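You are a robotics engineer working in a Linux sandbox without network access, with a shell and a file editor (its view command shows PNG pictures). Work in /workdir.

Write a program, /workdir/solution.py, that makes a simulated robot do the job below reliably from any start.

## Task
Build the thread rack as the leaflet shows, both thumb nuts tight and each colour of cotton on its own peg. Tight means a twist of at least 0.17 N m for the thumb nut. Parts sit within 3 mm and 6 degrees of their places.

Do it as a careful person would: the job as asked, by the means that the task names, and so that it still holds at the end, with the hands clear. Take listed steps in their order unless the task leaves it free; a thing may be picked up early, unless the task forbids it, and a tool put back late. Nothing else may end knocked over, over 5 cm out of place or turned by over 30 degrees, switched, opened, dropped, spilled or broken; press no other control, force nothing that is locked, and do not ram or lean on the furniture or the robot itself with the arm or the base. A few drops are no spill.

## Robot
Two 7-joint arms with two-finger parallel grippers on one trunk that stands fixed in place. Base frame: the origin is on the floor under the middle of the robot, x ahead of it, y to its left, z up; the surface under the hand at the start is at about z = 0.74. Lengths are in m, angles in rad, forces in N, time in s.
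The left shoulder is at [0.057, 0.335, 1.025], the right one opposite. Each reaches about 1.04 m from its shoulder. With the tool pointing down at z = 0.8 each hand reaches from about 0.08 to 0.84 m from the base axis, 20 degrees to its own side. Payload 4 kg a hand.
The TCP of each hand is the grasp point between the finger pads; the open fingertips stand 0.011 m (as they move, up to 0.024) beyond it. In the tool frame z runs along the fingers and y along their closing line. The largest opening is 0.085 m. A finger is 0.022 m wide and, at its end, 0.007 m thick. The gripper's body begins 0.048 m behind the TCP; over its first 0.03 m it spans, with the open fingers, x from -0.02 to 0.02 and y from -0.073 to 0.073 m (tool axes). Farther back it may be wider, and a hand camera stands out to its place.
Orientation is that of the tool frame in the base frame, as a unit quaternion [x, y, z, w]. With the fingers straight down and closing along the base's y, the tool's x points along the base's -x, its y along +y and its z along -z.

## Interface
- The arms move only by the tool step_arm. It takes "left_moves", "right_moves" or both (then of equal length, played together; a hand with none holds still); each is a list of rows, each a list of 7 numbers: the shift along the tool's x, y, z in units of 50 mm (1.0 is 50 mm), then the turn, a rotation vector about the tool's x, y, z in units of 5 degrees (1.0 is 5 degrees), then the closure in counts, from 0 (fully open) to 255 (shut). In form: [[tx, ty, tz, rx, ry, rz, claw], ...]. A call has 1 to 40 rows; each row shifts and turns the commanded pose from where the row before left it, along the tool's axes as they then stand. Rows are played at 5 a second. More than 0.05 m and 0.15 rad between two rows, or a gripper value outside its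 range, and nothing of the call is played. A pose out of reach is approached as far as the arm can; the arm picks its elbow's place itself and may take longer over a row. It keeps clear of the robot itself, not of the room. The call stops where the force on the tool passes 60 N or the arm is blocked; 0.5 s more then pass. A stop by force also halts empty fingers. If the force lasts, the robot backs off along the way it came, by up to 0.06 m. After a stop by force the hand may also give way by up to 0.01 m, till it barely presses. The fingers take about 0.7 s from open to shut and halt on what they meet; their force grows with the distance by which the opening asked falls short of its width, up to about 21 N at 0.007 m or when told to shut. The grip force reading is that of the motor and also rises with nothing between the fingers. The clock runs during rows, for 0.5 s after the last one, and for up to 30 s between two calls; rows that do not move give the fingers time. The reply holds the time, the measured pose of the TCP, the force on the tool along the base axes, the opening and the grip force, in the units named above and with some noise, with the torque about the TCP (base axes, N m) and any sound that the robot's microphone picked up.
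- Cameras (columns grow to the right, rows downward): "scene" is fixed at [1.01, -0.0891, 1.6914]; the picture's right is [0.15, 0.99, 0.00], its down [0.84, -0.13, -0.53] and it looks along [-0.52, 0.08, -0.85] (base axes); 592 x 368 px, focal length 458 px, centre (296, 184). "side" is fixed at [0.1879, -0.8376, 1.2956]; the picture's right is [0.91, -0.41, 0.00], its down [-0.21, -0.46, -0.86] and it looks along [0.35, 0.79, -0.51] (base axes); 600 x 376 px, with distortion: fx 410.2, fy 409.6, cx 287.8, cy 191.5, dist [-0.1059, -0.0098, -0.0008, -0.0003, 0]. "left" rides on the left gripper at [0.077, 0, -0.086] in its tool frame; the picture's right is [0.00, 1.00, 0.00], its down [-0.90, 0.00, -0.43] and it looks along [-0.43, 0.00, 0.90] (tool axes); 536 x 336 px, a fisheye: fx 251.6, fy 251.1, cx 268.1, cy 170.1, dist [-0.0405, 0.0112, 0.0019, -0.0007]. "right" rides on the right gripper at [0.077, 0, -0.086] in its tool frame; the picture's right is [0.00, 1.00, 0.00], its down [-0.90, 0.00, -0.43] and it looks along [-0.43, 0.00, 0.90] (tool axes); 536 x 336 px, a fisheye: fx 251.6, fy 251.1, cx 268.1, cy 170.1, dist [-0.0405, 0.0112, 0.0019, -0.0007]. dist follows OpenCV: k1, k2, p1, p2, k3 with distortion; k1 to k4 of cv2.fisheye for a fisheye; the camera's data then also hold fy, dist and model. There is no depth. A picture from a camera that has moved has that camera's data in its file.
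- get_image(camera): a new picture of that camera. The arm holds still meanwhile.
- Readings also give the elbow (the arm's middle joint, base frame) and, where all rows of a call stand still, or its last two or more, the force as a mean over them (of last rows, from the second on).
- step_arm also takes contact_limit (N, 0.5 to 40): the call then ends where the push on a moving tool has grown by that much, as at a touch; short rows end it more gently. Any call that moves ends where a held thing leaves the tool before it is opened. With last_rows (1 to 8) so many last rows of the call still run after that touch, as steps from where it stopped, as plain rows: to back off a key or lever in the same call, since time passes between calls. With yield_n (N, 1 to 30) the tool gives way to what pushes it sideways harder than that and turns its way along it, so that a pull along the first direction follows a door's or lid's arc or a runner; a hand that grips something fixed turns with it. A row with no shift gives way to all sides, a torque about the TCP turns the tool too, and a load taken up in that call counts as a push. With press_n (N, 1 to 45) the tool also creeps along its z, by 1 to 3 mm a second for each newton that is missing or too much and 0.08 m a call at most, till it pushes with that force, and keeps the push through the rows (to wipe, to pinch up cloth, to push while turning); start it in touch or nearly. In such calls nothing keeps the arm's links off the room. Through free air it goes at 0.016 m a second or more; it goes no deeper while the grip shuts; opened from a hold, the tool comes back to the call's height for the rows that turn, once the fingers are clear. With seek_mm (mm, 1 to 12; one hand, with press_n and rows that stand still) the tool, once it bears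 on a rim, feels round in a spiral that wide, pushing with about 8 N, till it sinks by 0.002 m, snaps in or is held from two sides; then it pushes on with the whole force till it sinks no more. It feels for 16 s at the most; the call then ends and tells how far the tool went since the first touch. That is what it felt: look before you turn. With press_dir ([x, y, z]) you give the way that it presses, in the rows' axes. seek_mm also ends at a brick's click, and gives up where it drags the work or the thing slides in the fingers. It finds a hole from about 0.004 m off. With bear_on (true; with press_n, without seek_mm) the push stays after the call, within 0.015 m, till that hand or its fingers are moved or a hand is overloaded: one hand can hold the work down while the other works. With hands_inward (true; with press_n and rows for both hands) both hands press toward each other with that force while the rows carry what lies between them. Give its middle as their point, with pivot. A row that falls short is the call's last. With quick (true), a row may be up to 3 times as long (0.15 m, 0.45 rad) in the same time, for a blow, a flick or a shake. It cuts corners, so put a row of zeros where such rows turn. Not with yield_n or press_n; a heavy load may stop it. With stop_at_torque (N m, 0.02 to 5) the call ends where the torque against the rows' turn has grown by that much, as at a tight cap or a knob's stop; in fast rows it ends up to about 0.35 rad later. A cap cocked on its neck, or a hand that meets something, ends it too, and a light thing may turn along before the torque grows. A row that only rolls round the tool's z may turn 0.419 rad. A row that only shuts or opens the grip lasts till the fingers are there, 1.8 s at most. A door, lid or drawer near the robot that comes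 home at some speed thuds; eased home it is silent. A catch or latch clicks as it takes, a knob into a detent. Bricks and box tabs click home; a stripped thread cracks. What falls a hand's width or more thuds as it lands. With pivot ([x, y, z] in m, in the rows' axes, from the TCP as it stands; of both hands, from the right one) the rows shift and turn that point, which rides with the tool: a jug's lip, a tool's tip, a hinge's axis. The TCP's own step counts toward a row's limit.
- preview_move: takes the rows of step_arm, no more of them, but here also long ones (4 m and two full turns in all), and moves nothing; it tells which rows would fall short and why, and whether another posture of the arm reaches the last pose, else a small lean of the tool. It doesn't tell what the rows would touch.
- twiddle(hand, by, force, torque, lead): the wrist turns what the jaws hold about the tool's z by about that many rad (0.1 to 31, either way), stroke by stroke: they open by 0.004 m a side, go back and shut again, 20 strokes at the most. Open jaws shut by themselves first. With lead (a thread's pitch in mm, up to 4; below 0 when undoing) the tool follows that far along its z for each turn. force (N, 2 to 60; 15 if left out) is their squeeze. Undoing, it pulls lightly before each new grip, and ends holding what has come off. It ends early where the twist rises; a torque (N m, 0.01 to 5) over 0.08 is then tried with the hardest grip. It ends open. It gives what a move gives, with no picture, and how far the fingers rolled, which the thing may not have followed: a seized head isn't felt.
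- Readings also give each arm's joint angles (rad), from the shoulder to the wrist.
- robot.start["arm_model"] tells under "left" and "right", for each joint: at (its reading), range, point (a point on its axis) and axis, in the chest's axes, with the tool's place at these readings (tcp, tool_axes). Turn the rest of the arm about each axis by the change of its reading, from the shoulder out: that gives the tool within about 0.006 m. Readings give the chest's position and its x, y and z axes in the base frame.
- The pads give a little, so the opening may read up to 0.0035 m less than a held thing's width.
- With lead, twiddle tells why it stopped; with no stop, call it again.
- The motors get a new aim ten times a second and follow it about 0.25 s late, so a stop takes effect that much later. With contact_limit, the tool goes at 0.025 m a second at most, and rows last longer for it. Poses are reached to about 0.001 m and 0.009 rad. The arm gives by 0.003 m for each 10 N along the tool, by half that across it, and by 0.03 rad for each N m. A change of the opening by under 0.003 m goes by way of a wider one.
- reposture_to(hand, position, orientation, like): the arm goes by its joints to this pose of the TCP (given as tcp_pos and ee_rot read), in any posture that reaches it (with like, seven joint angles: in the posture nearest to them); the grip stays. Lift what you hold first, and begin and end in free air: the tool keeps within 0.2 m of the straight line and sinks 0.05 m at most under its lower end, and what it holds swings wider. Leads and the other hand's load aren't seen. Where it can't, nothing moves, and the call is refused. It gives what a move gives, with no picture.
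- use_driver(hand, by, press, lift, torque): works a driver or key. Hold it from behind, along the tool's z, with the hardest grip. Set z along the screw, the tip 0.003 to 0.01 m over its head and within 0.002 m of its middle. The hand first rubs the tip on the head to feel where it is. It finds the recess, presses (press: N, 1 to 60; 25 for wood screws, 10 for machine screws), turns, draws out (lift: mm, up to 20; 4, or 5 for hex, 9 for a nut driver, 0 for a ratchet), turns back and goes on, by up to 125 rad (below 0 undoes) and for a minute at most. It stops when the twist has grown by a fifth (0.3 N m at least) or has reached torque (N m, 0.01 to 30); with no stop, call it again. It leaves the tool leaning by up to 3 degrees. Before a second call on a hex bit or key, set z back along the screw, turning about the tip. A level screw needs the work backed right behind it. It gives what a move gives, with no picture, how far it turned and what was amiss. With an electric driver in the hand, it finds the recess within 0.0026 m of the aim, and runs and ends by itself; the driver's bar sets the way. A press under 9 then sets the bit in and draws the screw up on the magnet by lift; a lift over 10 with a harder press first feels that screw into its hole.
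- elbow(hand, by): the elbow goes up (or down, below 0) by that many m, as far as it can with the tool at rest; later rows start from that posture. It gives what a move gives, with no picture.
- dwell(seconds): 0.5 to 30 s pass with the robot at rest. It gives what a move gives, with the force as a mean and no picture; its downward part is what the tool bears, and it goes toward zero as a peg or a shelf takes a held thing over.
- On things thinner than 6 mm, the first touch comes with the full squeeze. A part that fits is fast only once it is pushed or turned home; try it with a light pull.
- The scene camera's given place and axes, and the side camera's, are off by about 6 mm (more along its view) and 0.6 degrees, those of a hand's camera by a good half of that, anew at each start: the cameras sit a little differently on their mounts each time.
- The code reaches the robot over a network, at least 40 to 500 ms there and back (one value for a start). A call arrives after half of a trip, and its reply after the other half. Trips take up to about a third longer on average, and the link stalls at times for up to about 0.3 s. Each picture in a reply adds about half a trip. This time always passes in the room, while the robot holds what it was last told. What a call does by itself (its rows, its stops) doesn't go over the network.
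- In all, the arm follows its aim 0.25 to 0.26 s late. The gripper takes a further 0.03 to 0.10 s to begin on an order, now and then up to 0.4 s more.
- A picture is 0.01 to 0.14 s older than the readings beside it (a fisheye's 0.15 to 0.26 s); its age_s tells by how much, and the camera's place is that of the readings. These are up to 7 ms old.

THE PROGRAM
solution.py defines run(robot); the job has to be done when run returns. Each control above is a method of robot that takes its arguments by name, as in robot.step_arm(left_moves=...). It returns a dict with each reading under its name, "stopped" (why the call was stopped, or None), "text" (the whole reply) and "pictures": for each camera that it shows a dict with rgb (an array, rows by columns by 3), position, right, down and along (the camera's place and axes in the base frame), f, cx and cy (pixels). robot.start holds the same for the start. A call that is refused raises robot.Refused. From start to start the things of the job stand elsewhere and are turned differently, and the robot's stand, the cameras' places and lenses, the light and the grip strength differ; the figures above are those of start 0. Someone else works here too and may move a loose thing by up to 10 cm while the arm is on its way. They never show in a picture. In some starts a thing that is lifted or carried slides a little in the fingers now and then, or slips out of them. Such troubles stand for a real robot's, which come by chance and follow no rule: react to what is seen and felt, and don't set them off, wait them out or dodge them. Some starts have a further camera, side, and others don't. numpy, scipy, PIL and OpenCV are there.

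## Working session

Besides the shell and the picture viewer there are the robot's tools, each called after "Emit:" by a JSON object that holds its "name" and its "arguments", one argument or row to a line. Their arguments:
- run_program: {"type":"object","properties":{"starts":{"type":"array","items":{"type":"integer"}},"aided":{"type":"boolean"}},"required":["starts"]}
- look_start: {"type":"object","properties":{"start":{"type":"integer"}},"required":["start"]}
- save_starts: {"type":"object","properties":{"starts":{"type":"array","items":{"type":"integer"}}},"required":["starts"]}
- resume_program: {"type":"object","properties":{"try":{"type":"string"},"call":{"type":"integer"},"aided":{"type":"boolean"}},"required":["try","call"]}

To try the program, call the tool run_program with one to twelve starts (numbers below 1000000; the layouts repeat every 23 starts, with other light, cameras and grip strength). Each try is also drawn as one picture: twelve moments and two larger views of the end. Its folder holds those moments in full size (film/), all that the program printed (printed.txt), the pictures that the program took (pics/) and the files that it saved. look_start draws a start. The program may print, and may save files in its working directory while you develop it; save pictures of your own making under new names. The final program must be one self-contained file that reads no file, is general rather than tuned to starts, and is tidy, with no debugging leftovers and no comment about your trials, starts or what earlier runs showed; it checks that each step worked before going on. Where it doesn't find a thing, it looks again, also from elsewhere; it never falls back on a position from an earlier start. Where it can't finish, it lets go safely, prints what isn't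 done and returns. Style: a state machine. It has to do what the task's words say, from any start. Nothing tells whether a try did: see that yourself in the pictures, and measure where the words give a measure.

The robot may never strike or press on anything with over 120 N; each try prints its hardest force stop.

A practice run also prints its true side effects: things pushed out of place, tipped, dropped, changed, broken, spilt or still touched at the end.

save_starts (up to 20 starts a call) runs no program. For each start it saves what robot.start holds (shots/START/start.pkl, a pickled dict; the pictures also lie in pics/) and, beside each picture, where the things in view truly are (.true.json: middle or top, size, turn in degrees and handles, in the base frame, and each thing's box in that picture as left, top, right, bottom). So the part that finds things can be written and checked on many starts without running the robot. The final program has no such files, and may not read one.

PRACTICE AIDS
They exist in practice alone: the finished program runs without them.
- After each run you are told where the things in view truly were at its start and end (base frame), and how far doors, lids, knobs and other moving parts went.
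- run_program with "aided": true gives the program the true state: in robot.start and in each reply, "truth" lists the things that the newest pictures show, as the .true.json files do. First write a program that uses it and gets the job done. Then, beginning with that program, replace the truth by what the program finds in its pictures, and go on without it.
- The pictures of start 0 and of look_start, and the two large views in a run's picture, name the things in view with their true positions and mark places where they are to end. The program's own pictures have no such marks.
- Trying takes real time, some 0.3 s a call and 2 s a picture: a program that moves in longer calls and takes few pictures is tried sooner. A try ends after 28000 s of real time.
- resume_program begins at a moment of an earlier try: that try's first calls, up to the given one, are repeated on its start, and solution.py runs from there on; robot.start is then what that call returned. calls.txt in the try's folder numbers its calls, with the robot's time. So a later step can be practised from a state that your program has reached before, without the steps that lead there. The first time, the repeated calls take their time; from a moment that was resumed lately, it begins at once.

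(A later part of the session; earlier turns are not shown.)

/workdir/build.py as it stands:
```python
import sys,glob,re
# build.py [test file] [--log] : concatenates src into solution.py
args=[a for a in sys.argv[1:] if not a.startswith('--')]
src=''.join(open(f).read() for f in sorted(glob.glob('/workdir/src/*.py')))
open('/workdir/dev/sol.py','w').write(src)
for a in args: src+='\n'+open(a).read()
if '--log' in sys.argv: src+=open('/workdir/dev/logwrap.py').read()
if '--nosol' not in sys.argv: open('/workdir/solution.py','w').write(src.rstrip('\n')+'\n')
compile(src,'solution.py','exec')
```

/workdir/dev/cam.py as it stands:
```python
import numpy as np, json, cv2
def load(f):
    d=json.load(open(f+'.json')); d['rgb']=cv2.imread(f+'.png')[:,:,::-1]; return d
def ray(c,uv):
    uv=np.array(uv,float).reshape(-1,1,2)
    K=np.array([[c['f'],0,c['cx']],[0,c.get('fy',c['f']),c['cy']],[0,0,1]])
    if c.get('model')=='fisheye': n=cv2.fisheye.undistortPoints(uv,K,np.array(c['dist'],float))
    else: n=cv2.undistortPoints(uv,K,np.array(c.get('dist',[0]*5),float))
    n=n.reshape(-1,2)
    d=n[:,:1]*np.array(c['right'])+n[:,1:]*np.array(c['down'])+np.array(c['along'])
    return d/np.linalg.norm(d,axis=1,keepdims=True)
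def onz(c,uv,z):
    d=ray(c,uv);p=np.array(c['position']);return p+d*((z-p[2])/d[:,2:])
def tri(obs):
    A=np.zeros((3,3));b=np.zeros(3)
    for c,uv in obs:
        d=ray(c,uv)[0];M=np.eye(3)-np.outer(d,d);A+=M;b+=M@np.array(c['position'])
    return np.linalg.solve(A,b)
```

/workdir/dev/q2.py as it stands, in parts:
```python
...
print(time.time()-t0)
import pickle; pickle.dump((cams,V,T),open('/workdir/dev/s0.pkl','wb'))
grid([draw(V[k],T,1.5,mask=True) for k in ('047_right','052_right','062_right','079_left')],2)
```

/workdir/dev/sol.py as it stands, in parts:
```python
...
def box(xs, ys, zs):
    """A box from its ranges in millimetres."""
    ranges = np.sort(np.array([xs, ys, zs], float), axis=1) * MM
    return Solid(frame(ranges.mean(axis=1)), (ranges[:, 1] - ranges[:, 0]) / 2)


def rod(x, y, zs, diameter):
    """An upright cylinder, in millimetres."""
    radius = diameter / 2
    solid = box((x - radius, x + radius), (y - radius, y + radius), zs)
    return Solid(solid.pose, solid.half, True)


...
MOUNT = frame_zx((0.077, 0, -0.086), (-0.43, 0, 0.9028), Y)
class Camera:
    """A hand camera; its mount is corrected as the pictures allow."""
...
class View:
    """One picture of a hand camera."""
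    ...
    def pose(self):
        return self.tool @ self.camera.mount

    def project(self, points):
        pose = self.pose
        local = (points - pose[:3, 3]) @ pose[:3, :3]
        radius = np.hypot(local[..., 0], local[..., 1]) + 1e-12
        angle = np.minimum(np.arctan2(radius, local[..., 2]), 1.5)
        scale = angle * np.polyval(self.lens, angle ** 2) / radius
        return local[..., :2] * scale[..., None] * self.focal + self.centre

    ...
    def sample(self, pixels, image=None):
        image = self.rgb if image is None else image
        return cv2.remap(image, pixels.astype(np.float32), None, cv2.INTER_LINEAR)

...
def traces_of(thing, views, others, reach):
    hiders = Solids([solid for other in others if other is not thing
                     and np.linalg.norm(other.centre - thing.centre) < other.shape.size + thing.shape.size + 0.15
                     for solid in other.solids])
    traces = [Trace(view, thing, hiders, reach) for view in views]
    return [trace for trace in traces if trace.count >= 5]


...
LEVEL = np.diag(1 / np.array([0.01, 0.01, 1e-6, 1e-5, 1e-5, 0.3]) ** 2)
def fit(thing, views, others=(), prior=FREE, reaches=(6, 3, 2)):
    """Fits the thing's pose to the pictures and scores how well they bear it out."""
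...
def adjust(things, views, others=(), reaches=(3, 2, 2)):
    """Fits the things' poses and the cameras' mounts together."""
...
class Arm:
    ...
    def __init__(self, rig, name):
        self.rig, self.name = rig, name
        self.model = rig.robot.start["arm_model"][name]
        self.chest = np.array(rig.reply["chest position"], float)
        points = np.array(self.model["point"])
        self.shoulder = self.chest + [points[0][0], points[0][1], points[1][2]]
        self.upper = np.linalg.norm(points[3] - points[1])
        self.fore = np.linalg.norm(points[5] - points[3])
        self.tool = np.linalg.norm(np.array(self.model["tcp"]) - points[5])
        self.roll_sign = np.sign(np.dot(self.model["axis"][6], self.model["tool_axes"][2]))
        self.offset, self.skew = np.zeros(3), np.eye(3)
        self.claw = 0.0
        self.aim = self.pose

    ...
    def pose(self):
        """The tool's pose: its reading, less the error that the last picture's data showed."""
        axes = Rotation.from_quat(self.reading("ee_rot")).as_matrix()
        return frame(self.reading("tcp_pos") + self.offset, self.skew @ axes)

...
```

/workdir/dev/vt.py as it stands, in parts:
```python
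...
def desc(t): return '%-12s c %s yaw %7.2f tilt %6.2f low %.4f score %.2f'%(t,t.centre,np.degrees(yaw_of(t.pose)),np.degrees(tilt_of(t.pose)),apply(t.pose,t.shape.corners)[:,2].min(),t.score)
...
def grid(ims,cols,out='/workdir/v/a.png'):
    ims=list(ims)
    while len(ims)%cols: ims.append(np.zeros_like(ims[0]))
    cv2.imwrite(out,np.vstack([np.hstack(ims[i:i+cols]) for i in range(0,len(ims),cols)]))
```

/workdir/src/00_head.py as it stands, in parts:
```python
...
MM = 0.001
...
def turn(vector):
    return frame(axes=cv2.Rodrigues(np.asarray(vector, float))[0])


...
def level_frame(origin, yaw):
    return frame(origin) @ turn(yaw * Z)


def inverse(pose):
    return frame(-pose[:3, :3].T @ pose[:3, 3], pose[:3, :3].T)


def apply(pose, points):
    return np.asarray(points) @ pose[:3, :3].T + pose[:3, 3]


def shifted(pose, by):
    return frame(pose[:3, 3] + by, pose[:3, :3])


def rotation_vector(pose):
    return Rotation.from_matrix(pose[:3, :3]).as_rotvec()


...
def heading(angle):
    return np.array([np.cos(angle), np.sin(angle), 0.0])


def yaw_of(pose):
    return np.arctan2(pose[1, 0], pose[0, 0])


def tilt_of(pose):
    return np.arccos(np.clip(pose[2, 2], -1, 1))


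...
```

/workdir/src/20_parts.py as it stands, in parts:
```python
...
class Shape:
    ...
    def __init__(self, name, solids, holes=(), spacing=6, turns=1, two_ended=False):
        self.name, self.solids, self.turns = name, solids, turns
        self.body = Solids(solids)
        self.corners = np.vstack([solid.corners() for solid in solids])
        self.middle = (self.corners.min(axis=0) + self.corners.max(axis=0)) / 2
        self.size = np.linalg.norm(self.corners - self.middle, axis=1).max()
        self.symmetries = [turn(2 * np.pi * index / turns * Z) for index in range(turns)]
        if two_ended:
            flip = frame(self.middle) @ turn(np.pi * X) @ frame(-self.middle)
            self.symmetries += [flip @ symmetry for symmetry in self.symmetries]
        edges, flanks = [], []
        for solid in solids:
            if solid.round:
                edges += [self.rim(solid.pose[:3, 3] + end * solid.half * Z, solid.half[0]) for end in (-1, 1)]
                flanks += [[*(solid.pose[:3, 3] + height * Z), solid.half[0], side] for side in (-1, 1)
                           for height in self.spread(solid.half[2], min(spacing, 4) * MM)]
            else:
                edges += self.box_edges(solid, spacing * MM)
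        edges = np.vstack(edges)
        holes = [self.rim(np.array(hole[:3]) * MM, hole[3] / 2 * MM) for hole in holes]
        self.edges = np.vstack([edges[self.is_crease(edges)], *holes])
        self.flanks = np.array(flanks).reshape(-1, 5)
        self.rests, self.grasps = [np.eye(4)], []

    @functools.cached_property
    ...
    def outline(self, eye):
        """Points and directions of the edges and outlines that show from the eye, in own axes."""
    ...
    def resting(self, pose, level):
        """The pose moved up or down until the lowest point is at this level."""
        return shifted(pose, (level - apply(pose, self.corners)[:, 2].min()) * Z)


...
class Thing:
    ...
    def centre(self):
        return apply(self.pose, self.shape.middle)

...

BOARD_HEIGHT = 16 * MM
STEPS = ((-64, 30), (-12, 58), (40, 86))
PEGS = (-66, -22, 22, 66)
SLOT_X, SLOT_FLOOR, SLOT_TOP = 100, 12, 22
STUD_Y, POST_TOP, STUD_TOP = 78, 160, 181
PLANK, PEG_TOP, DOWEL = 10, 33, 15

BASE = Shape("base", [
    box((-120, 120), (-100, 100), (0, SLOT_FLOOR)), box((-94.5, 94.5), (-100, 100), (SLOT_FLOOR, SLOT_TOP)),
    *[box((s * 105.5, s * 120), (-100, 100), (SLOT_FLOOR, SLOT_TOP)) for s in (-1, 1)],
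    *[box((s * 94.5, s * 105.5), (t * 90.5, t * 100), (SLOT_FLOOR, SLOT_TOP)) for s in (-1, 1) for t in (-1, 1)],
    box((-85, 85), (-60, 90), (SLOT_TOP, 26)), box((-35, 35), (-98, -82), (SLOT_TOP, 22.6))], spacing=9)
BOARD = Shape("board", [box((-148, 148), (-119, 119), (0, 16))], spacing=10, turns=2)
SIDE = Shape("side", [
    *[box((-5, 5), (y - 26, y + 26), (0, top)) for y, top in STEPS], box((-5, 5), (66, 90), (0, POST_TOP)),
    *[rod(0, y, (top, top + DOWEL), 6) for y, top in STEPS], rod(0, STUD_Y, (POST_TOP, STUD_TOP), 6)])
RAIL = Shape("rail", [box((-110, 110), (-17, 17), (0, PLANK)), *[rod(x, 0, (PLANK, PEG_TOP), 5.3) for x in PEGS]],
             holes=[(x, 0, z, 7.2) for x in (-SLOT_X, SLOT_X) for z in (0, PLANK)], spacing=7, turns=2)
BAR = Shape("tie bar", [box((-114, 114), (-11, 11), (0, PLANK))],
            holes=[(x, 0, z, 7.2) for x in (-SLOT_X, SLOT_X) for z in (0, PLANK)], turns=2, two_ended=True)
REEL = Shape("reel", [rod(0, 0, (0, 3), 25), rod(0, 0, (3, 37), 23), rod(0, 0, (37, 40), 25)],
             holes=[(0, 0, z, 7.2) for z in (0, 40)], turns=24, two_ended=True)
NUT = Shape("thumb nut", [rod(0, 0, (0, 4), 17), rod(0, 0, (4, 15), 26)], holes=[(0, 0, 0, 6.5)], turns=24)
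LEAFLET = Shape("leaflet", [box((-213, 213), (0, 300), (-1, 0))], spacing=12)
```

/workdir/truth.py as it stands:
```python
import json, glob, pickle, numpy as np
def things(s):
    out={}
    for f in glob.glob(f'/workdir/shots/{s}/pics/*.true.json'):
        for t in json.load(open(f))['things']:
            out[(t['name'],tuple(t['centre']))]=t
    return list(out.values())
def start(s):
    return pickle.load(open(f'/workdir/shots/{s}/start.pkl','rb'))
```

View /workdir/v/a.png

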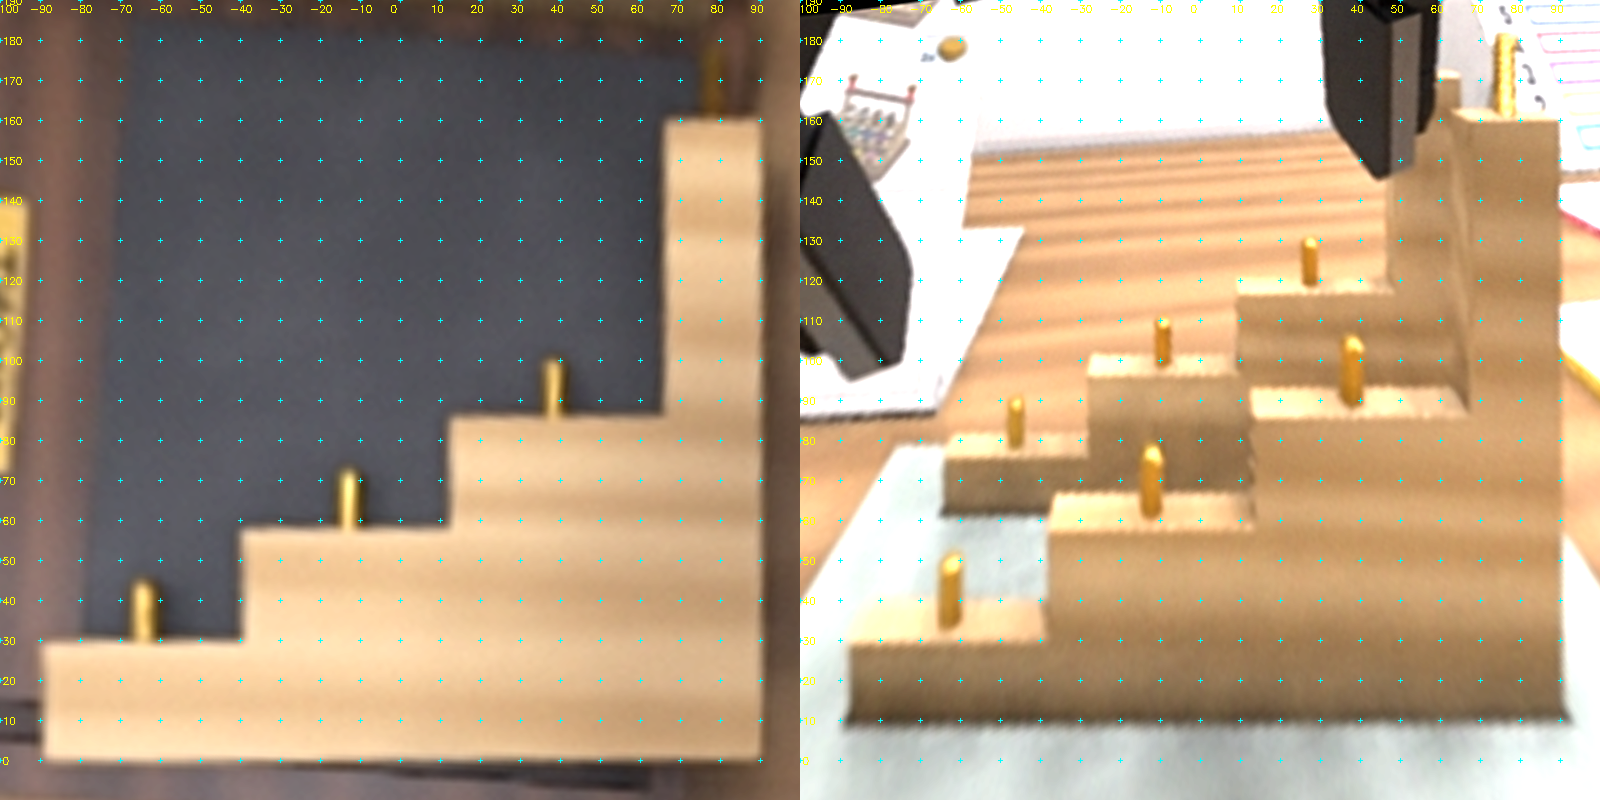

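```bash
cd /workdir && python3 - <<'E'
s=open('src/20_parts.py').read()
s=s.replace("STEPS = ((-64, 30), (-12, 58), (40, 86))","STEPS = ((-65, 30), (-13, 58), (39, 86))")
s=s.replace("PLANK, PEG_TOP, DOWEL = 10, 33, 15","RAIL_TOP, PEG_TOP, DOWEL, BAR_TOP = 12, 31, 15, 10")
s=s.replace("""    *[box((-5, 5), (y - 26, y + 26), (0, top)) for y, top in STEPS], box((-5, 5), (66, 90), (0, POST_TOP)),
    *[rod(0, y, (top, top + DOWEL), 6)""","""    *[box((-5, 5), span, (0, top)) for span, (_, top) in zip(((-90, -39), (-39, 13), (13, 66)), STEPS)],
    box((-5, 5), (66, 90), (0, POST_TOP)),
    *[rod(0, y, (top, top + DOWEL), 5.2)""")
s=s.replace("(0, PLANK)), *[rod(x, 0, (PLANK, PEG_TOP), 5.3)","(0, RAIL_TOP)), *[rod(x, 0, (RAIL_TOP, PEG_TOP), 5.6)").replace("z, 7.2) for x in (-SLOT_X, SLOT_X) for z in (0, PLANK)], spacing","z, 7) for x in (-SLOT_X, SLOT_X) for z in (0, RAIL_TOP)], spacing")
s=s.replace("(0, PLANK))]","(0, BAR_TOP))]").replace("z, 7.2) for x in (-SLOT_X, SLOT_X) for z in (0, PLANK)]","z, 6.8) for x in (-SLOT_X, SLOT_X) for z in (0, BAR_TOP)]")
s=s.replace("rod(0, 0, (0, 3), 25), rod(0, 0, (3, 37), 23), rod(0, 0, (37, 40), 25)","rod(0, 0, (0, 3), 26), rod(0, 0, (3, 37), 25.6), rod(0, 0, (37, 40), 26)").replace("z, 7.2) for z in (0, 40)","z, 7) for z in (0, 40)")
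s=s.replace("rod(0, 0, (0, 4), 17), rod(0, 0, (4, 15), 26)","rod(0, 0, (0, 5), 17), rod(0, 0, (5, 15), 26.2)").replace("(-98, -82)","(-98, -84)")
open('src/20_parts.py','w').write(s)
E
python3 build.py --nosol; cd dev; cat >> vt.py <<'E'
def edge_report(pairs,others,minn=8):
    from collections import defaultdict
    D=defaultdict(list)
    for t,views in pairs:
      for tr in traces_of(t,views,others,4):
        loc=apply(inverse(t.pose),tr.points)/MM; pull=tr.by_thing[:,:3]@t.pose[:3,:3]*MM
        k=np.argmax(tr.strength*np.exp(-.5*(tr.offsets/2.5)**2),1); i=np.arange(len(k)); off=tr.offsets[i,k]; st=tr.strength[i,k]
        E=t.shape.edges
        for p,g,o,s in zip(loc,pull,off,st):
            j=np.argmin(np.linalg.norm(E[:,:3]/MM-p,axis=1))
            if s<0.4 or np.linalg.norm(E[j,:3]/MM-p)>0.01: continue
            ax=np.argmax(np.abs(E[j,3:6]))
            if abs(E[j,3+ax])<0.9999: continue
            D[tuple('*' if a==ax else round(float(p[a]),1) for a in range(3))].append((*g,o))
    for key in sorted(D,key=str):
        A=np.array(D[key])
        if len(A)<minn: continue
        w=np.ones(len(A))
        for it in range(8):
            x=np.linalg.solve((A[:,:3].T*w)@A[:,:3]+np.eye(3)*0.3,(A[:,:3].T*w)@A[:,3]); r=A[:,3]-A[:,:3]@x; w=1/(1+(r/0.5)**2)
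        print(key,len(A),x.round(2),round(float(np.median(abs(r))),2))
E
cat > q5.py <<'E'
from vt import *
import pickle
cams,V,T=pickle.load(open('s0.pkl','rb')); views=list(V.values())
S={s.name:s for s in (BASE,SIDE,RAIL,BAR,REEL,NUT)}
for t in T: t.shape=S[t.shape.name]
B=[Thing(BOARD,level_frame([.5305,.255,.74],0)),Thing(BOARD,level_frame([.55,-.34,.74],np.radians(-12.5)))]
for b in B: print(desc(fit(b,views,T,LEVEL,(12,8,4,2))))
T+=B
adjust(T,views,T)
for h,c in cams.items():
    d=inverse(MOUNT)@c.mount; print(h,d[:3,3],rotation_vector(d))
for t in T: print(desc(fit(t,views,T,reaches=(2,))))
pickle.dump((cams,V,T),open('/workdir/dev/s0.pkl','wb'))
near=lambda t,r:[v for v in views if np.linalg.norm(v.pose[:3,3]-t.centre)<r]
for b in B: edge_report([(b,near(b,.4))],T)
sd=[t for t in T if t.shape is SIDE]
for t in sd: t.pose=level_frame([*t.centre[:2],.746],yaw_of(t.pose)); fit(t,near(t,.36),T,LEVEL)
edge_report([(t,near(t,.36)) for t in sd],T,12)
E
python3 q5.py
```

```text
board        c [0.5464 0.2543 0.748 ] yaw    0.09 tilt   0.00 low 0.7400 score 0.60
board        c [ 0.5436 -0.338   0.748 ] yaw  -12.57 tilt   0.00 low 0.7400 score 0.56
left [-0.0006  0.002   0.0032] [ 0.0027 -0.0003  0.0026]
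right [ 0.0023 -0.0031  0.002 ] [-0.0041 -0.0009 -0.002 ]
base         c [ 0.608  -0.0413  0.7526] yaw    2.25 tilt   0.03 low 0.7396 score 0.70
red reel     c [0.3591 0.2512 0.7612] yaw  168.03 tilt   3.38 low 0.7405 score 0.65
orange reel  c [0.3671 0.3424 0.7614] yaw  -60.99 tilt   3.26 low 0.7407 score 0.60
yellow reel  c [0.396  0.0311 0.7605] yaw   20.99 tilt   1.13 low 0.7403 score 0.59
pink reel    c [0.7253 0.2419 0.7603] yaw  140.98 tilt   1.33 low 0.7400 score 0.53
green reel   c [0.4548 0.0335 0.7603] yaw  -75.00 tilt   2.60 low 0.7397 score 0.65
teal reel    c [0.4656 0.2166 0.7767] yaw  -61.99 tilt   1.98 low 0.7563 score 0.59
blue reel    c [0.5494 0.2562 0.7761] yaw  -28.99 tilt   1.04 low 0.7559 score 0.64
purple reel  c [ 0.371  -0.0446  0.7623] yaw -147.04 tilt   4.71 low 0.7413 score 0.68
white reel   c [0.5406 0.1138 0.7603] yaw   15.00 tilt   0.92 low 0.7401 score 0.57
grey reel    c [0.4044 0.3919 0.7607] yaw    1.04 tilt   3.34 low 0.7400 score 0.65
black reel   c [0.57   0.404  0.7609] yaw  165.93 tilt   5.22 low 0.7398 score 0.68
tie bar      c [0.5995 0.2551 0.7606] yaw  -89.87 tilt   0.67 low 0.7554 score 0.82
side         c [ 0.6117 -0.353   0.836 ] yaw  167.58 tilt   0.14 low 0.7454 score 0.63
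side         c [ 0.6675 -0.3656  0.8359] yaw  167.50 tilt   0.28 low 0.7449 score 0.60
rail         c [ 0.4867 -0.326   0.771 ] yaw   77.47 tilt   0.41 low 0.7553 score 0.73
rail         c [ 0.5502 -0.3401  0.7711] yaw   77.53 tilt   0.26 low 0.7554 score 0.74
rail         c [ 0.3946 -0.3764  0.7711] yaw   84.08 tilt   0.77 low 0.7551 score 0.76
thumb nut    c [0.632  0.106  0.7486] yaw    0.01 tilt   1.56 low 0.7409 score 0.61
board        c [0.5437 0.2541 0.7493] yaw    0.11 tilt   0.71 low 0.7393 score 0.63
board        c [ 0.5437 -0.3377  0.7489] yaw  -12.51 tilt   0.98 low 0.7386 score 0.69
('*', -119.0, 0.0) 109 [-0.   0.5  1.2] 0.73
('*', -119.0, 16.0) 295 [-0.   -0.09 -0.42] 0.19
('*', 119.0, 16.0) 221 [-0.    1.65 -2.79] 0.24
(-148.0, '*', 16.0) 136 [-0.74 -0.   -0.24] 0.19
(148.0, '*', 16.0) 290 [ 2.71  0.   -2.  ] 0.3
('*', -119.0, 16.0) 131 [-0.   -1.82 -3.07] 0.14
('*', 119.0, 0.0) 78 [-0.    0.89 -1.01] 0.49
('*', 119.0, 16.0) 291 [-0.   -0.12  0.44] 0.14
(-148.0, '*', 16.0) 42 [ 0.01 -0.   -0.02] 0.11
(148.0, '*', 16.0) 53 [ 3.35 -0.    1.06] 0.19
('*', -39.0, 58.0) 25 [-0.    0.14 -0.64] 0.22
('*', -90.0, 30.0) 23 [ 0.    1.24 -0.76] 0.21
('*', 13.0, 58.0) 25 [-0.   -0.9   0.09] 0.26
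('*', 13.0, 86.0) 27 [-0.    0.11 -0.45] 0.17
('*', 66.0, 160.0) 15 [-0.    0.7   0.05] 0.27
('*', 66.0, 86.0) 28 [ 0.   -0.01  0.53] 0.14
('*', 90.0, 160.0) 17 [-0.    1.01 -1.34] 0.21
(-5.0, '*', 160.0) 22 [ 0.01 -0.   -0.61] 0.68
(-5.0, '*', 30.0) 80 [-0.08 -0.   -0.35] 0.14
(-5.0, '*', 58.0) 105 [-0.16 -0.   -0.25] 0.13
(-5.0, '*', 86.0) 109 [ 0.06 -0.   -0.34] 0.24
(-5.0, -39.0, '*') 15 [-0.19  0.21  0.  ] 0.09
(-5.0, 13.0, '*') 38 [ 0.28  0.19 -0.  ] 0.25
(-5.0, 66.0, '*') 97 [-0.23  1.24  0.  ] 0.21
(5.0, '*', 160.0) 34 [-0.53  0.   -0.76] 0.23
(5.0, '*', 30.0) 121 [-0.63 -0.   -0.99] 0.17
(5.0, '*', 58.0) 123 [-0.54  0.   -1.05] 0.16
(5.0, '*', 86.0) 134 [-0.51 -0.   -1.02] 0.16
(5.0, -39.0, '*') 43 [-0.55 -0.09 -0.  ] 0.28
(5.0, -90.0, '*') 41 [-0.54  0.91 -0.  ] 0.27
(5.0, 13.0, '*') 41 [-0.22 -0.47  0.  ] 0.59
(5.0, 66.0, '*') 85 [-0.18 -0.15  0.  ] 0.73
(5.0, 90.0, '*') 230 [-0.78  0.48 -0.  ] 0.13
```

```bash
cd /workdir && python3 - <<'E'
s=open('src/20_parts.py').read()
s=s.replace("STEPS = ((-65, 30), (-13, 58), (39, 86))","STEPS = ((-65.7, 30), (-13.7, 58), (38.3, 86))").replace("((-90, -39), (-39, 13), (13, 66))","((-90, -39.7), (-39.7, 12.3), (12.3, 66))")
s=s.replace("(-148, 148), (-119, 119)","(-150, 150), (-120, 120)")
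s=s.replace("        self.rests, self.grasps = [np.eye(4)], []\n","")
s=s.replace("BOARD_HEIGHT = 16 * MM\n","TABLE, BOARD_HEIGHT = 0.74, 16 * MM\n")
s+='''
def lying(shape, *ways):
    """Poses from (turn about x, turn about y, height of the lowest point), in degrees and millimetres."""
    return [shape.resting(turn(np.radians(pitch) * Y) @ turn(np.radians(roll) * X), TABLE + height * MM)
            for roll, pitch, height in ways]


FLAT = ((0, 0, 0), (0, 0, 16))
RESTS = {
    BASE: lying(BASE, FLAT[0]),
    BOARD: lying(BOARD, FLAT[0]),
    LEAFLET: lying(LEAFLET, (60, 0, 0)),
    SIDE: lying(SIDE, (0, 0, 6)),
    RAIL: lying(RAIL, *FLAT, (0, 6, 0), (14, 0, 0), (28, 0, 0), (12, 5, 0), (-12, 5, 0)),
    BAR: lying(BAR, *FLAT, (0, 6, 0)),
    REEL: lying(REEL, *FLAT, (90, 0, 0), (90, 0, 16), (55, 0, 0)),
    NUT: lying(NUT, *FLAT, (180, 0, 0), (180, 0, 16)),
}

'''
open('src/20_parts.py','w').write(s)
E
cat > src/32_search.py <<'E'

# ---------------------------------------------------------------- searching

LOGARITHM = np.log(np.arange(256) + 25).astype(np.float32)
LAYER, BINS = 4 * MM, 8


class Sweep:
    """The edges of many pictures laid on level planes: they add up only at their true height."""

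    def __init__(self, views, low, high, pitch=2 * MM):
        self.views, self.pitch, self.low = views, pitch, np.array(low[:2], float)
        self.cells = 8 * np.ceil((np.array(high[:2]) - self.low) / pitch / 8).astype(int)
        self.layers = {}

    def laid(self, view, height):
        """The part of the plane that a view covers: its window, its edges and their weight."""
        eye = view.pose[:3, 3]
        above = eye[2] - height
        first = np.clip(np.floor((eye[:2] - 2 * above - self.low) / self.pitch / 8), 0, self.cells // 8).astype(int)
        last = np.clip(np.ceil((eye[:2] + 2 * above - self.low) / self.pitch / 8), 0, self.cells // 8).astype(int)
        if above < 0.05 or np.any(last <= first):
            return None
        xs, ys = (self.low[k] + (8 * np.arange(first[k] - 1, last[k] + 1) + 3.5) * self.pitch for k in (0, 1))
        points = np.stack([*np.meshgrid(xs, ys, indexing="ij"), np.full((len(xs), len(ys)), height)], axis=-1)
        distance = np.linalg.norm(points - eye, axis=-1)
        coarse = np.dstack([view.project(points), above ** 2 / (distance ** 2 + 0.15 ** 2) ** 2 / 6])
        fine = cv2.resize(coarse.astype(np.float32), None, fx=8, fy=8, interpolation=cv2.INTER_LINEAR)[8:-8, 8:-8]
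        pixels = np.ascontiguousarray(fine[..., :2])
        weight = cv2.erode(view.sample(pixels, view.free), np.ones((3, 3), np.uint8)) * fine[..., 2]
        image = cv2.GaussianBlur(cv2.LUT(view.sample(pixels), LOGARITHM), (3, 3), 0.6)
        dx, dy = cv2.Scharr(image, -1, 0, 1, scale=1 / 32), cv2.Scharr(image, -1, 1, 0, scale=1 / 32)
        ones = np.ones((1, 3), np.float32)
        cosine, sine = cv2.transform(dx * dx - dy * dy, ones), cv2.transform(2 * dx * dy, ones)
        scale = weight / (cv2.magnitude(cosine, sine) + 0.07 ** 2)
        return np.s_[8 * first[0]:8 * last[0], 8 * first[1]:8 * last[1]], cosine * scale, sine * scale, weight

    def layer(self, index):
        """For each direction across an edge, how clearly the plane shows one (-7 to 7)."""
        if index not in self.layers:
            sums = np.zeros((3, *self.cells), np.float32)
            for view in self.views:
                window, *maps = self.laid(view, TABLE + index * LAYER) or (None,)
                for total, part in zip(sums, maps):
                    total[window] += part
            cosine, sine = 7 * sums[:2] / (sums[2] + 0.1)
            self.layers[index] = np.array([np.rint(np.cos(angle) * cosine + np.sin(angle) * sine)
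                                           for angle in 2 * np.pi * np.arange(BINS) / BINS], np.int8)
        return self.layers[index]

    def match(self, points, directions):
        """The mean evidence for these edges, for each shift of them that keeps their middle in the area."""
        cells = np.rint(points[:, :2] / self.pitch).astype(int).tolist()
        layers = np.rint((points[:, 2] - TABLE) / LAYER).astype(int).tolist()
        bins = (np.rint(np.arctan2(directions[:, 0], -directions[:, 1]) / np.pi * BINS).astype(int) % BINS).tolist()
        total, (rows, columns) = np.zeros(self.cells, np.int16), self.cells
        for first in range(0, len(cells), 18):
            part = np.zeros(self.cells, np.int8)
            for (x, y), layer, direction in itertools.islice(zip(cells, layers, bins), first, first + 18):
                if abs(x) < rows and abs(y) < columns:
                    part[max(-x, 0):rows - max(x, 0), max(-y, 0):columns - max(y, 0)] += \
                        self.layer(layer)[direction, max(x, 0):rows + min(x, 0), max(y, 0):columns + min(y, 0)]
            total += part
        return total

    def propose(self, shape, rest, count):
        """The best poses of a shape that lies in this way, whatever its place and heading."""
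        rest = shifted(rest, -apply(rest, shape.middle) * [1, 1, 0])
        points, directions = shape.outline(apply(inverse(rest), [1e-3, 2e-3, 50]))
        points, directions = apply(rest, points), directions @ rest[:3, :3].T
        usable = np.flatnonzero((np.abs(directions[:, 2]) < 0.9) & (points[:, 2] < TABLE + 0.165)
                                & (points[:, 2] > min(TABLE + 5 * MM, points[:, 2].max() - MM)))
        chosen = usable[spread_out(points[usable] * [1, 1, 0], 72, 2 * MM)]
        points, directions = points[chosen], directions[chosen]
        circle = 2 * np.pi / (shape.turns if abs(rest[2, 2]) > 0.999 else 1)
        steps = 1 if circle < 1 else int(np.ceil(circle * shape.size / self.pitch / 1.8))
        best, yaws = np.full(self.cells, -1, np.int16), np.zeros(self.cells, np.float32)
        for yaw in np.arange(steps) * circle / steps:
            axes = turn(yaw * Z)[:3, :3]
            total = self.match(points @ axes.T, directions @ axes.T)
            np.putmask(yaws, total > best, yaw)
            np.maximum(best, total, out=best)
        smooth = cv2.GaussianBlur(best.astype(np.float32), (3, 3), 0.4)
        peaks = np.argwhere((smooth == cv2.dilate(smooth, np.ones((7, 7), np.uint8))) & (best > 0))
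        peaks = peaks[np.argsort(-best[tuple(peaks.T)])[:count]]
        return [Thing(shape, level_frame([*(self.low + peak * self.pitch), 0], yaws[tuple(peak)]) @ rest,
                      best[tuple(peak)] / (7 * len(points))) for peak in peaks]


def spread_out(points, count, spacing):
    """Indices of up to so many points that lie well apart."""
    chosen, distance = [], np.full(len(points), np.inf)
    while len(chosen) < count and distance.max() > spacing:
        chosen.append(np.argmax(distance))
        distance = np.minimum(distance, np.linalg.norm(points - points[chosen[-1]], axis=1))
    return np.array(chosen)

E
python3 build.py --nosol; cd dev; cat > q6.py <<'E'
from vt import *
import pickle
cams,V,T=pickle.load(open('s0.pkl','rb')); views=list(V.values())
sw=Sweep(views,(.28,-.6),(1.0,.5))
for sh in (BASE,BOARD,LEAFLET,SIDE,RAIL,BAR,REEL,NUT):
    for r in RESTS[sh]:
        t0=time.time(); P=sw.propose(sh,r,{REEL:12,RAIL:4}.get(sh,3)); 
        def near(p):
            d=[(np.linalg.norm(t.centre-p.centre),t) for t in T if t.shape.name==sh.name]
            return min(x[0] for x in d)*1000 if d else -1
        print(sh.name,'%.0f %.3f %.1fs'%(np.degrees(tilt_of(r)),r[2,3],time.time()-t0),' '.join('%.2f(%d,%d:%.0f)'%(p.score,*(p.centre[:2]*1000),near(p)) for p in P))
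print(len(sw.layers))
ims=[np.clip(np.abs(sw.layer(k)).max(0)*36.,0,255).astype(np.uint8) for k in (3,4,7,10)]
grid(ims,2)
E
python3 q6.py
```

```text
base 0 0.740 1.0s 0.56(608,-41:1) 0.44(592,-41:16) 0.39(606,-12:29)
board 0 0.740 0.5s 0.88(544,254:1) 0.53(440,256:104) 0.53(544,-337:1)
leaflet 60 0.740 1.7s 0.47(592,-447:-1) 0.46(594,-435:-1) 0.45(602,-427:-1)
side 0 0.746 1.1s 0.58(792,46:430) 0.57(788,12:396) 0.57(796,62:446)
rail 0 0.740 0.3s 0.71(394,-374:16) 0.68(392,-395:25) 0.67(392,-388:20) 0.62(390,-410:37)
rail 0 0.756 0.3s 0.75(394,-376:1) 0.64(390,-418:42) 0.60(398,-341:35) 0.56(492,-317:10)
rail 6 0.751 0.7s 0.70(394,-378:5) 0.63(392,-388:13) 0.55(390,-414:38) 0.53(398,-346:31)
rail 14 0.744 0.4s 0.69(396,-376:12) 0.65(394,-386:15) 0.60(392,-408:34) 0.57(390,-422:47)
rail 28 0.748 0.4s 0.56(398,-368:13) 0.56(398,-376:10) 0.54(396,-390:17) 0.54(484,-335:14)
rail 13 0.753 0.7s 0.73(396,-374:4) 0.57(390,-403:28) 0.56(488,-325:3) 0.55(484,-337:13)
rail 13 0.753 0.5s 0.73(396,-376:3) 0.59(392,-403:28) 0.58(486,-325:3) 0.56(400,-333:43)
tie bar 0 0.740 0.2s 0.64(604,264:19) 0.55(360,-453:749) 0.53(362,-366:665)
tie bar 0 0.756 0.2s 0.69(602,256:3) 0.57(602,308:53) 0.55(362,-414:710)
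tie bar 6 0.752 0.4s 0.68(602,258:5) 0.52(386,-386:676) 0.52(362,-457:752)
reel 0 0.740 0.0s 0.77(358,250:2) 0.72(570,404:1) 0.68(404,392:1) 0.66(370,-43:3) 0.62(366,344:2) 0.61(540,113:1) 0.56(454,34:1) 0.55(728,242:3) 0.44(394,32:2) 0.34(468,212:17) 0.33(388,-468:424) 0.31(594,346:63)
reel 0 0.756 0.0s 0.63(632,105:93) 0.53(480,388:77) 0.43(550,256:1) 0.41(466,216:1) 0.39(568,398:16) 0.35(602,148:72) 0.35(602,364:53) 0.35(398,412:26) 0.33(364,250:16) 0.33(374,-53:17) 0.32(454,38:16) 0.31(468,388:66)
reel 90 0.753 0.1s 0.42(406,-277:236) 0.37(730,336:94) 0.36(838,-590:718) 0.35(710,338:98) 0.35(404,-292:250) 0.34(402,-308:265) 0.34(426,-420:380) 0.33(400,-329:287) 0.33(532,-433:421) 0.33(378,316:30) 0.32(506,-242:239) 0.32(508,-231:232)
reel 90 0.769 0.1s 0.41(406,-279:238) 0.33(426,-416:376) 0.33(406,386:10) 0.33(834,-580:708) 0.32(430,-391:352) 0.32(404,-313:272) 0.32(402,-327:285) 0.32(404,-304:262) 0.32(404,-294:252) 0.31(386,-472:428) 0.31(438,-346:309) 0.31(428,-403:364)
reel 55 0.751 0.1s 0.40(396,408:18) 0.37(342,258:18) 0.37(578,420:18) 0.36(354,354:17) 0.33(730,336:94) 0.32(342,242:19) 0.31(454,52:19) 0.30(544,94:20) 0.30(468,224:17) 0.29(628,96:89) 0.29(366,344:2) 0.29(904,-277:534)
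thumb nut 0 0.740 0.0s 0.73(632,105:1) 0.59(480,388:320) 0.45(568,398:299)
thumb nut 0 0.756 0.0s 0.57(480,386:319) 0.51(630,105:15) 0.47(400,408:381)
thumb nut 180 0.755 0.0s 0.35(628,103:5) 0.35(474,388:323) 0.33(566,398:299)
thumb nut 180 0.771 0.0s 0.38(404,402:374) 0.35(360,350:366) 0.33(352,250:315)
25
```

View /workdir/v/a.png

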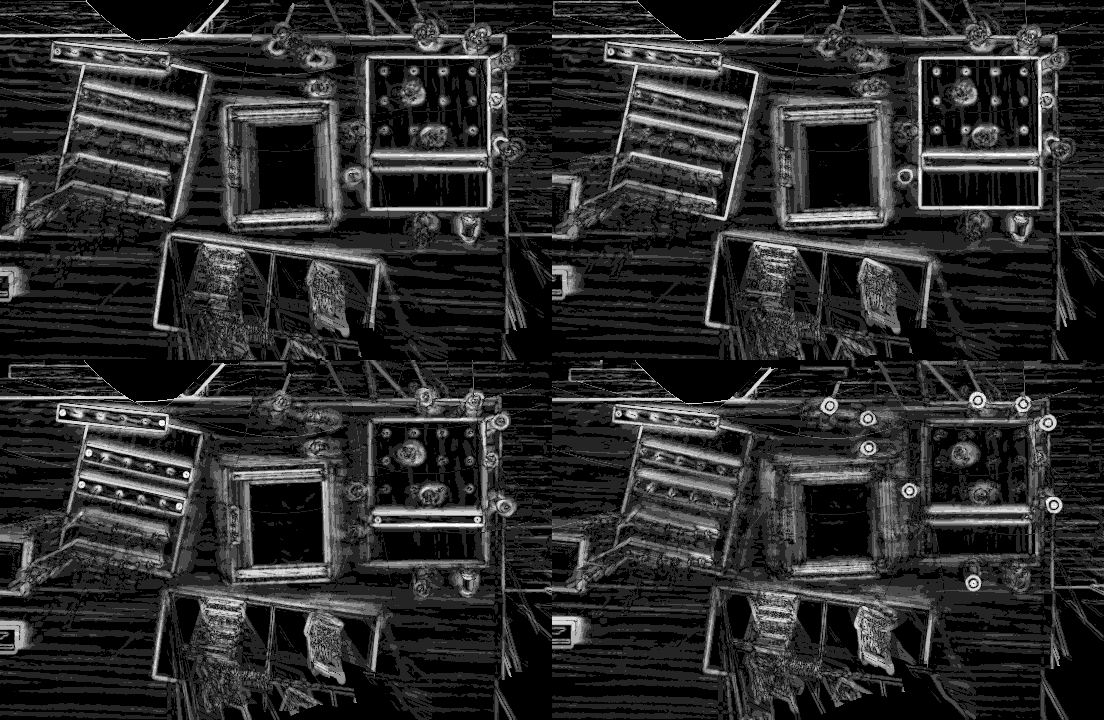

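```bash
cd /workdir/dev && cat > q7.py <<'E'
from vt import *
from truth import start
import pickle
cams,V,T=pickle.load(open('s0.pkl','rb'))
print(start(0)['arm_model']['left']['range'])
def ortho(v,z,xr,yr,s):
    A,B=np.meshgrid(np.arange(*xr,s),np.arange(yr[1],yr[0],-s)); P=np.stack([A,B,0*A+z],-1)
    im=np.clip(v.sample(v.project(P))[...,::-1]*1.6,0,255).astype(np.uint8)
    for y in np.arange(-1,2,0.2):
        Yp=int((yr[1]-y)/s); cv2.line(im,(0,Yp),(12,Yp),(0,255,255)); cv2.putText(im,'%.1f'%y,(14,Yp+4),0,.4,(0,255,255))
    for x in np.arange(-1,2,0.2):
        Xp=int((x-xr[0])/s); cv2.line(im,(Xp,0),(Xp,12),(0,255,255)); cv2.putText(im,'%.1f'%x,(Xp-8,24),0,.4,(0,255,255))
    return im
ims=[ortho(V[k],0,(-.3,1.6),(0,1.8),.004) for k in ('074_left','095_left')]
for s in (3,6,7,17):
    p=start(s)['pictures']['left']; ims.append(ortho(View(p,Camera(),.085),0,(-.3,1.6),(0,1.8),.004))
grid(ims,3)
for s in range(23): print(s,start(s)['left_tcp_pos'],start(s)['right_tcp_pos'],start(s)['left_elbow'])
E
python3 q7.py
```

```text
[[-3.05433, 3.05433], [-2.19911, 2.19911], [-3.05433, 3.05433], [0.03491, 2.53073], [-3.05433, 3.05433], [-2.04204, 2.04204], [-3.05433, 3.05433]]
0 [0.4788, 0.2568, 1.0409] [0.5226, -0.1491, 0.9936] [0.2211, 0.4345, 1.3972]
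1 [0.4456, 0.4039, 1.0939] [0.3752, -0.0269, 0.9989] [0.149, 0.2999, 1.4339]
2 [0.4707, 0.2719, 1.0312] [0.4551, -0.0658, 1.0886] [0.2, 0.4184, 1.4103]
3 [0.3756, -0.0205, 1.029] [0.4292, -0.5702, 1.0952] [0.1691, 0.2081, 1.4103]
4 [0.5111, 0.1856, 0.9884] [0.429, -0.1655, 1.0659] [0.2676, 0.3646, 1.3906]
5 [0.4274, 0.4584, 1.0942] [0.3756, -0.0218, 1.0123] [0.1427, 0.3293, 1.4392]
6 [0.3755, -0.0216, 1.0543] [0.4221, -0.4777, 1.095] [0.1707, 0.2086, 1.4124]
7 [0.3758, -0.0158, 1.0213] [0.4134, -0.6024, 1.035] [0.1845, 0.2242, 1.4129]
8 [0.3762, -0.0088, 1.0918] [0.489, -0.5716, 1.0254] [0.1629, 0.2239, 1.4179]
9 [0.4313, 0.3311, 1.0626] [0.4539, -0.0728, 1.0523] [0.2176, 0.5589, 1.3409]
10 [0.4531, -0.0789, 1.0757] [0.5046, -0.5581, 1.0123] [0.2251, 0.1375, 1.3598]
11 [0.488, 0.2396, 0.9967] [0.4873, -0.2411, 1.0626] [0.2354, 0.4046, 1.3976]
12 [0.3749, -0.0309, 1.0417] [0.4638, -0.6108, 1.0403] [0.214, 0.231, 1.4052]
13 [0.4911, 0.2333, 1.0172] [0.4896, -0.2352, 0.9847] [0.2312, 0.3964, 1.4031]
14 [0.4335, 0.43, 1.0726] [0.4565, -0.0541, 1.0142] [0.1491, 0.3068, 1.4372]
15 [0.5009, 0.3744, 1.0502] [0.5236, -0.145, 1.0114] [0.223, 0.5249, 1.3594]
16 [0.4762, 0.2619, 1.0627] [0.5369, -0.0831, 1.0182] [0.2122, 0.4336, 1.4024]
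17 [0.3732, -0.047, 1.0473] [0.4655, -0.5652, 0.9882] [0.1731, 0.1914, 1.4064]
18 [0.375, -0.0282, 1.0223] [0.3936, -0.6076, 1.0182] [0.175, 0.2004, 1.4089]
19 [0.4534, -0.0767, 1.094] [0.4913, -0.5766, 1.0373] [0.2357, 0.1472, 1.3566]
20 [0.444, 0.314, 1.0568] [0.4436, -0.1219, 1.0898] [0.238, 0.5487, 1.3337]
21 [0.455, -0.0663, 1.0939] [0.4553, -0.6234, 1.0523] [0.2346, 0.1554, 1.3642]
22 [0.4712, 0.2706, 1.0434] [0.5078, -0.1946, 1.0451] [0.2283, 0.4709, 1.3859]
```

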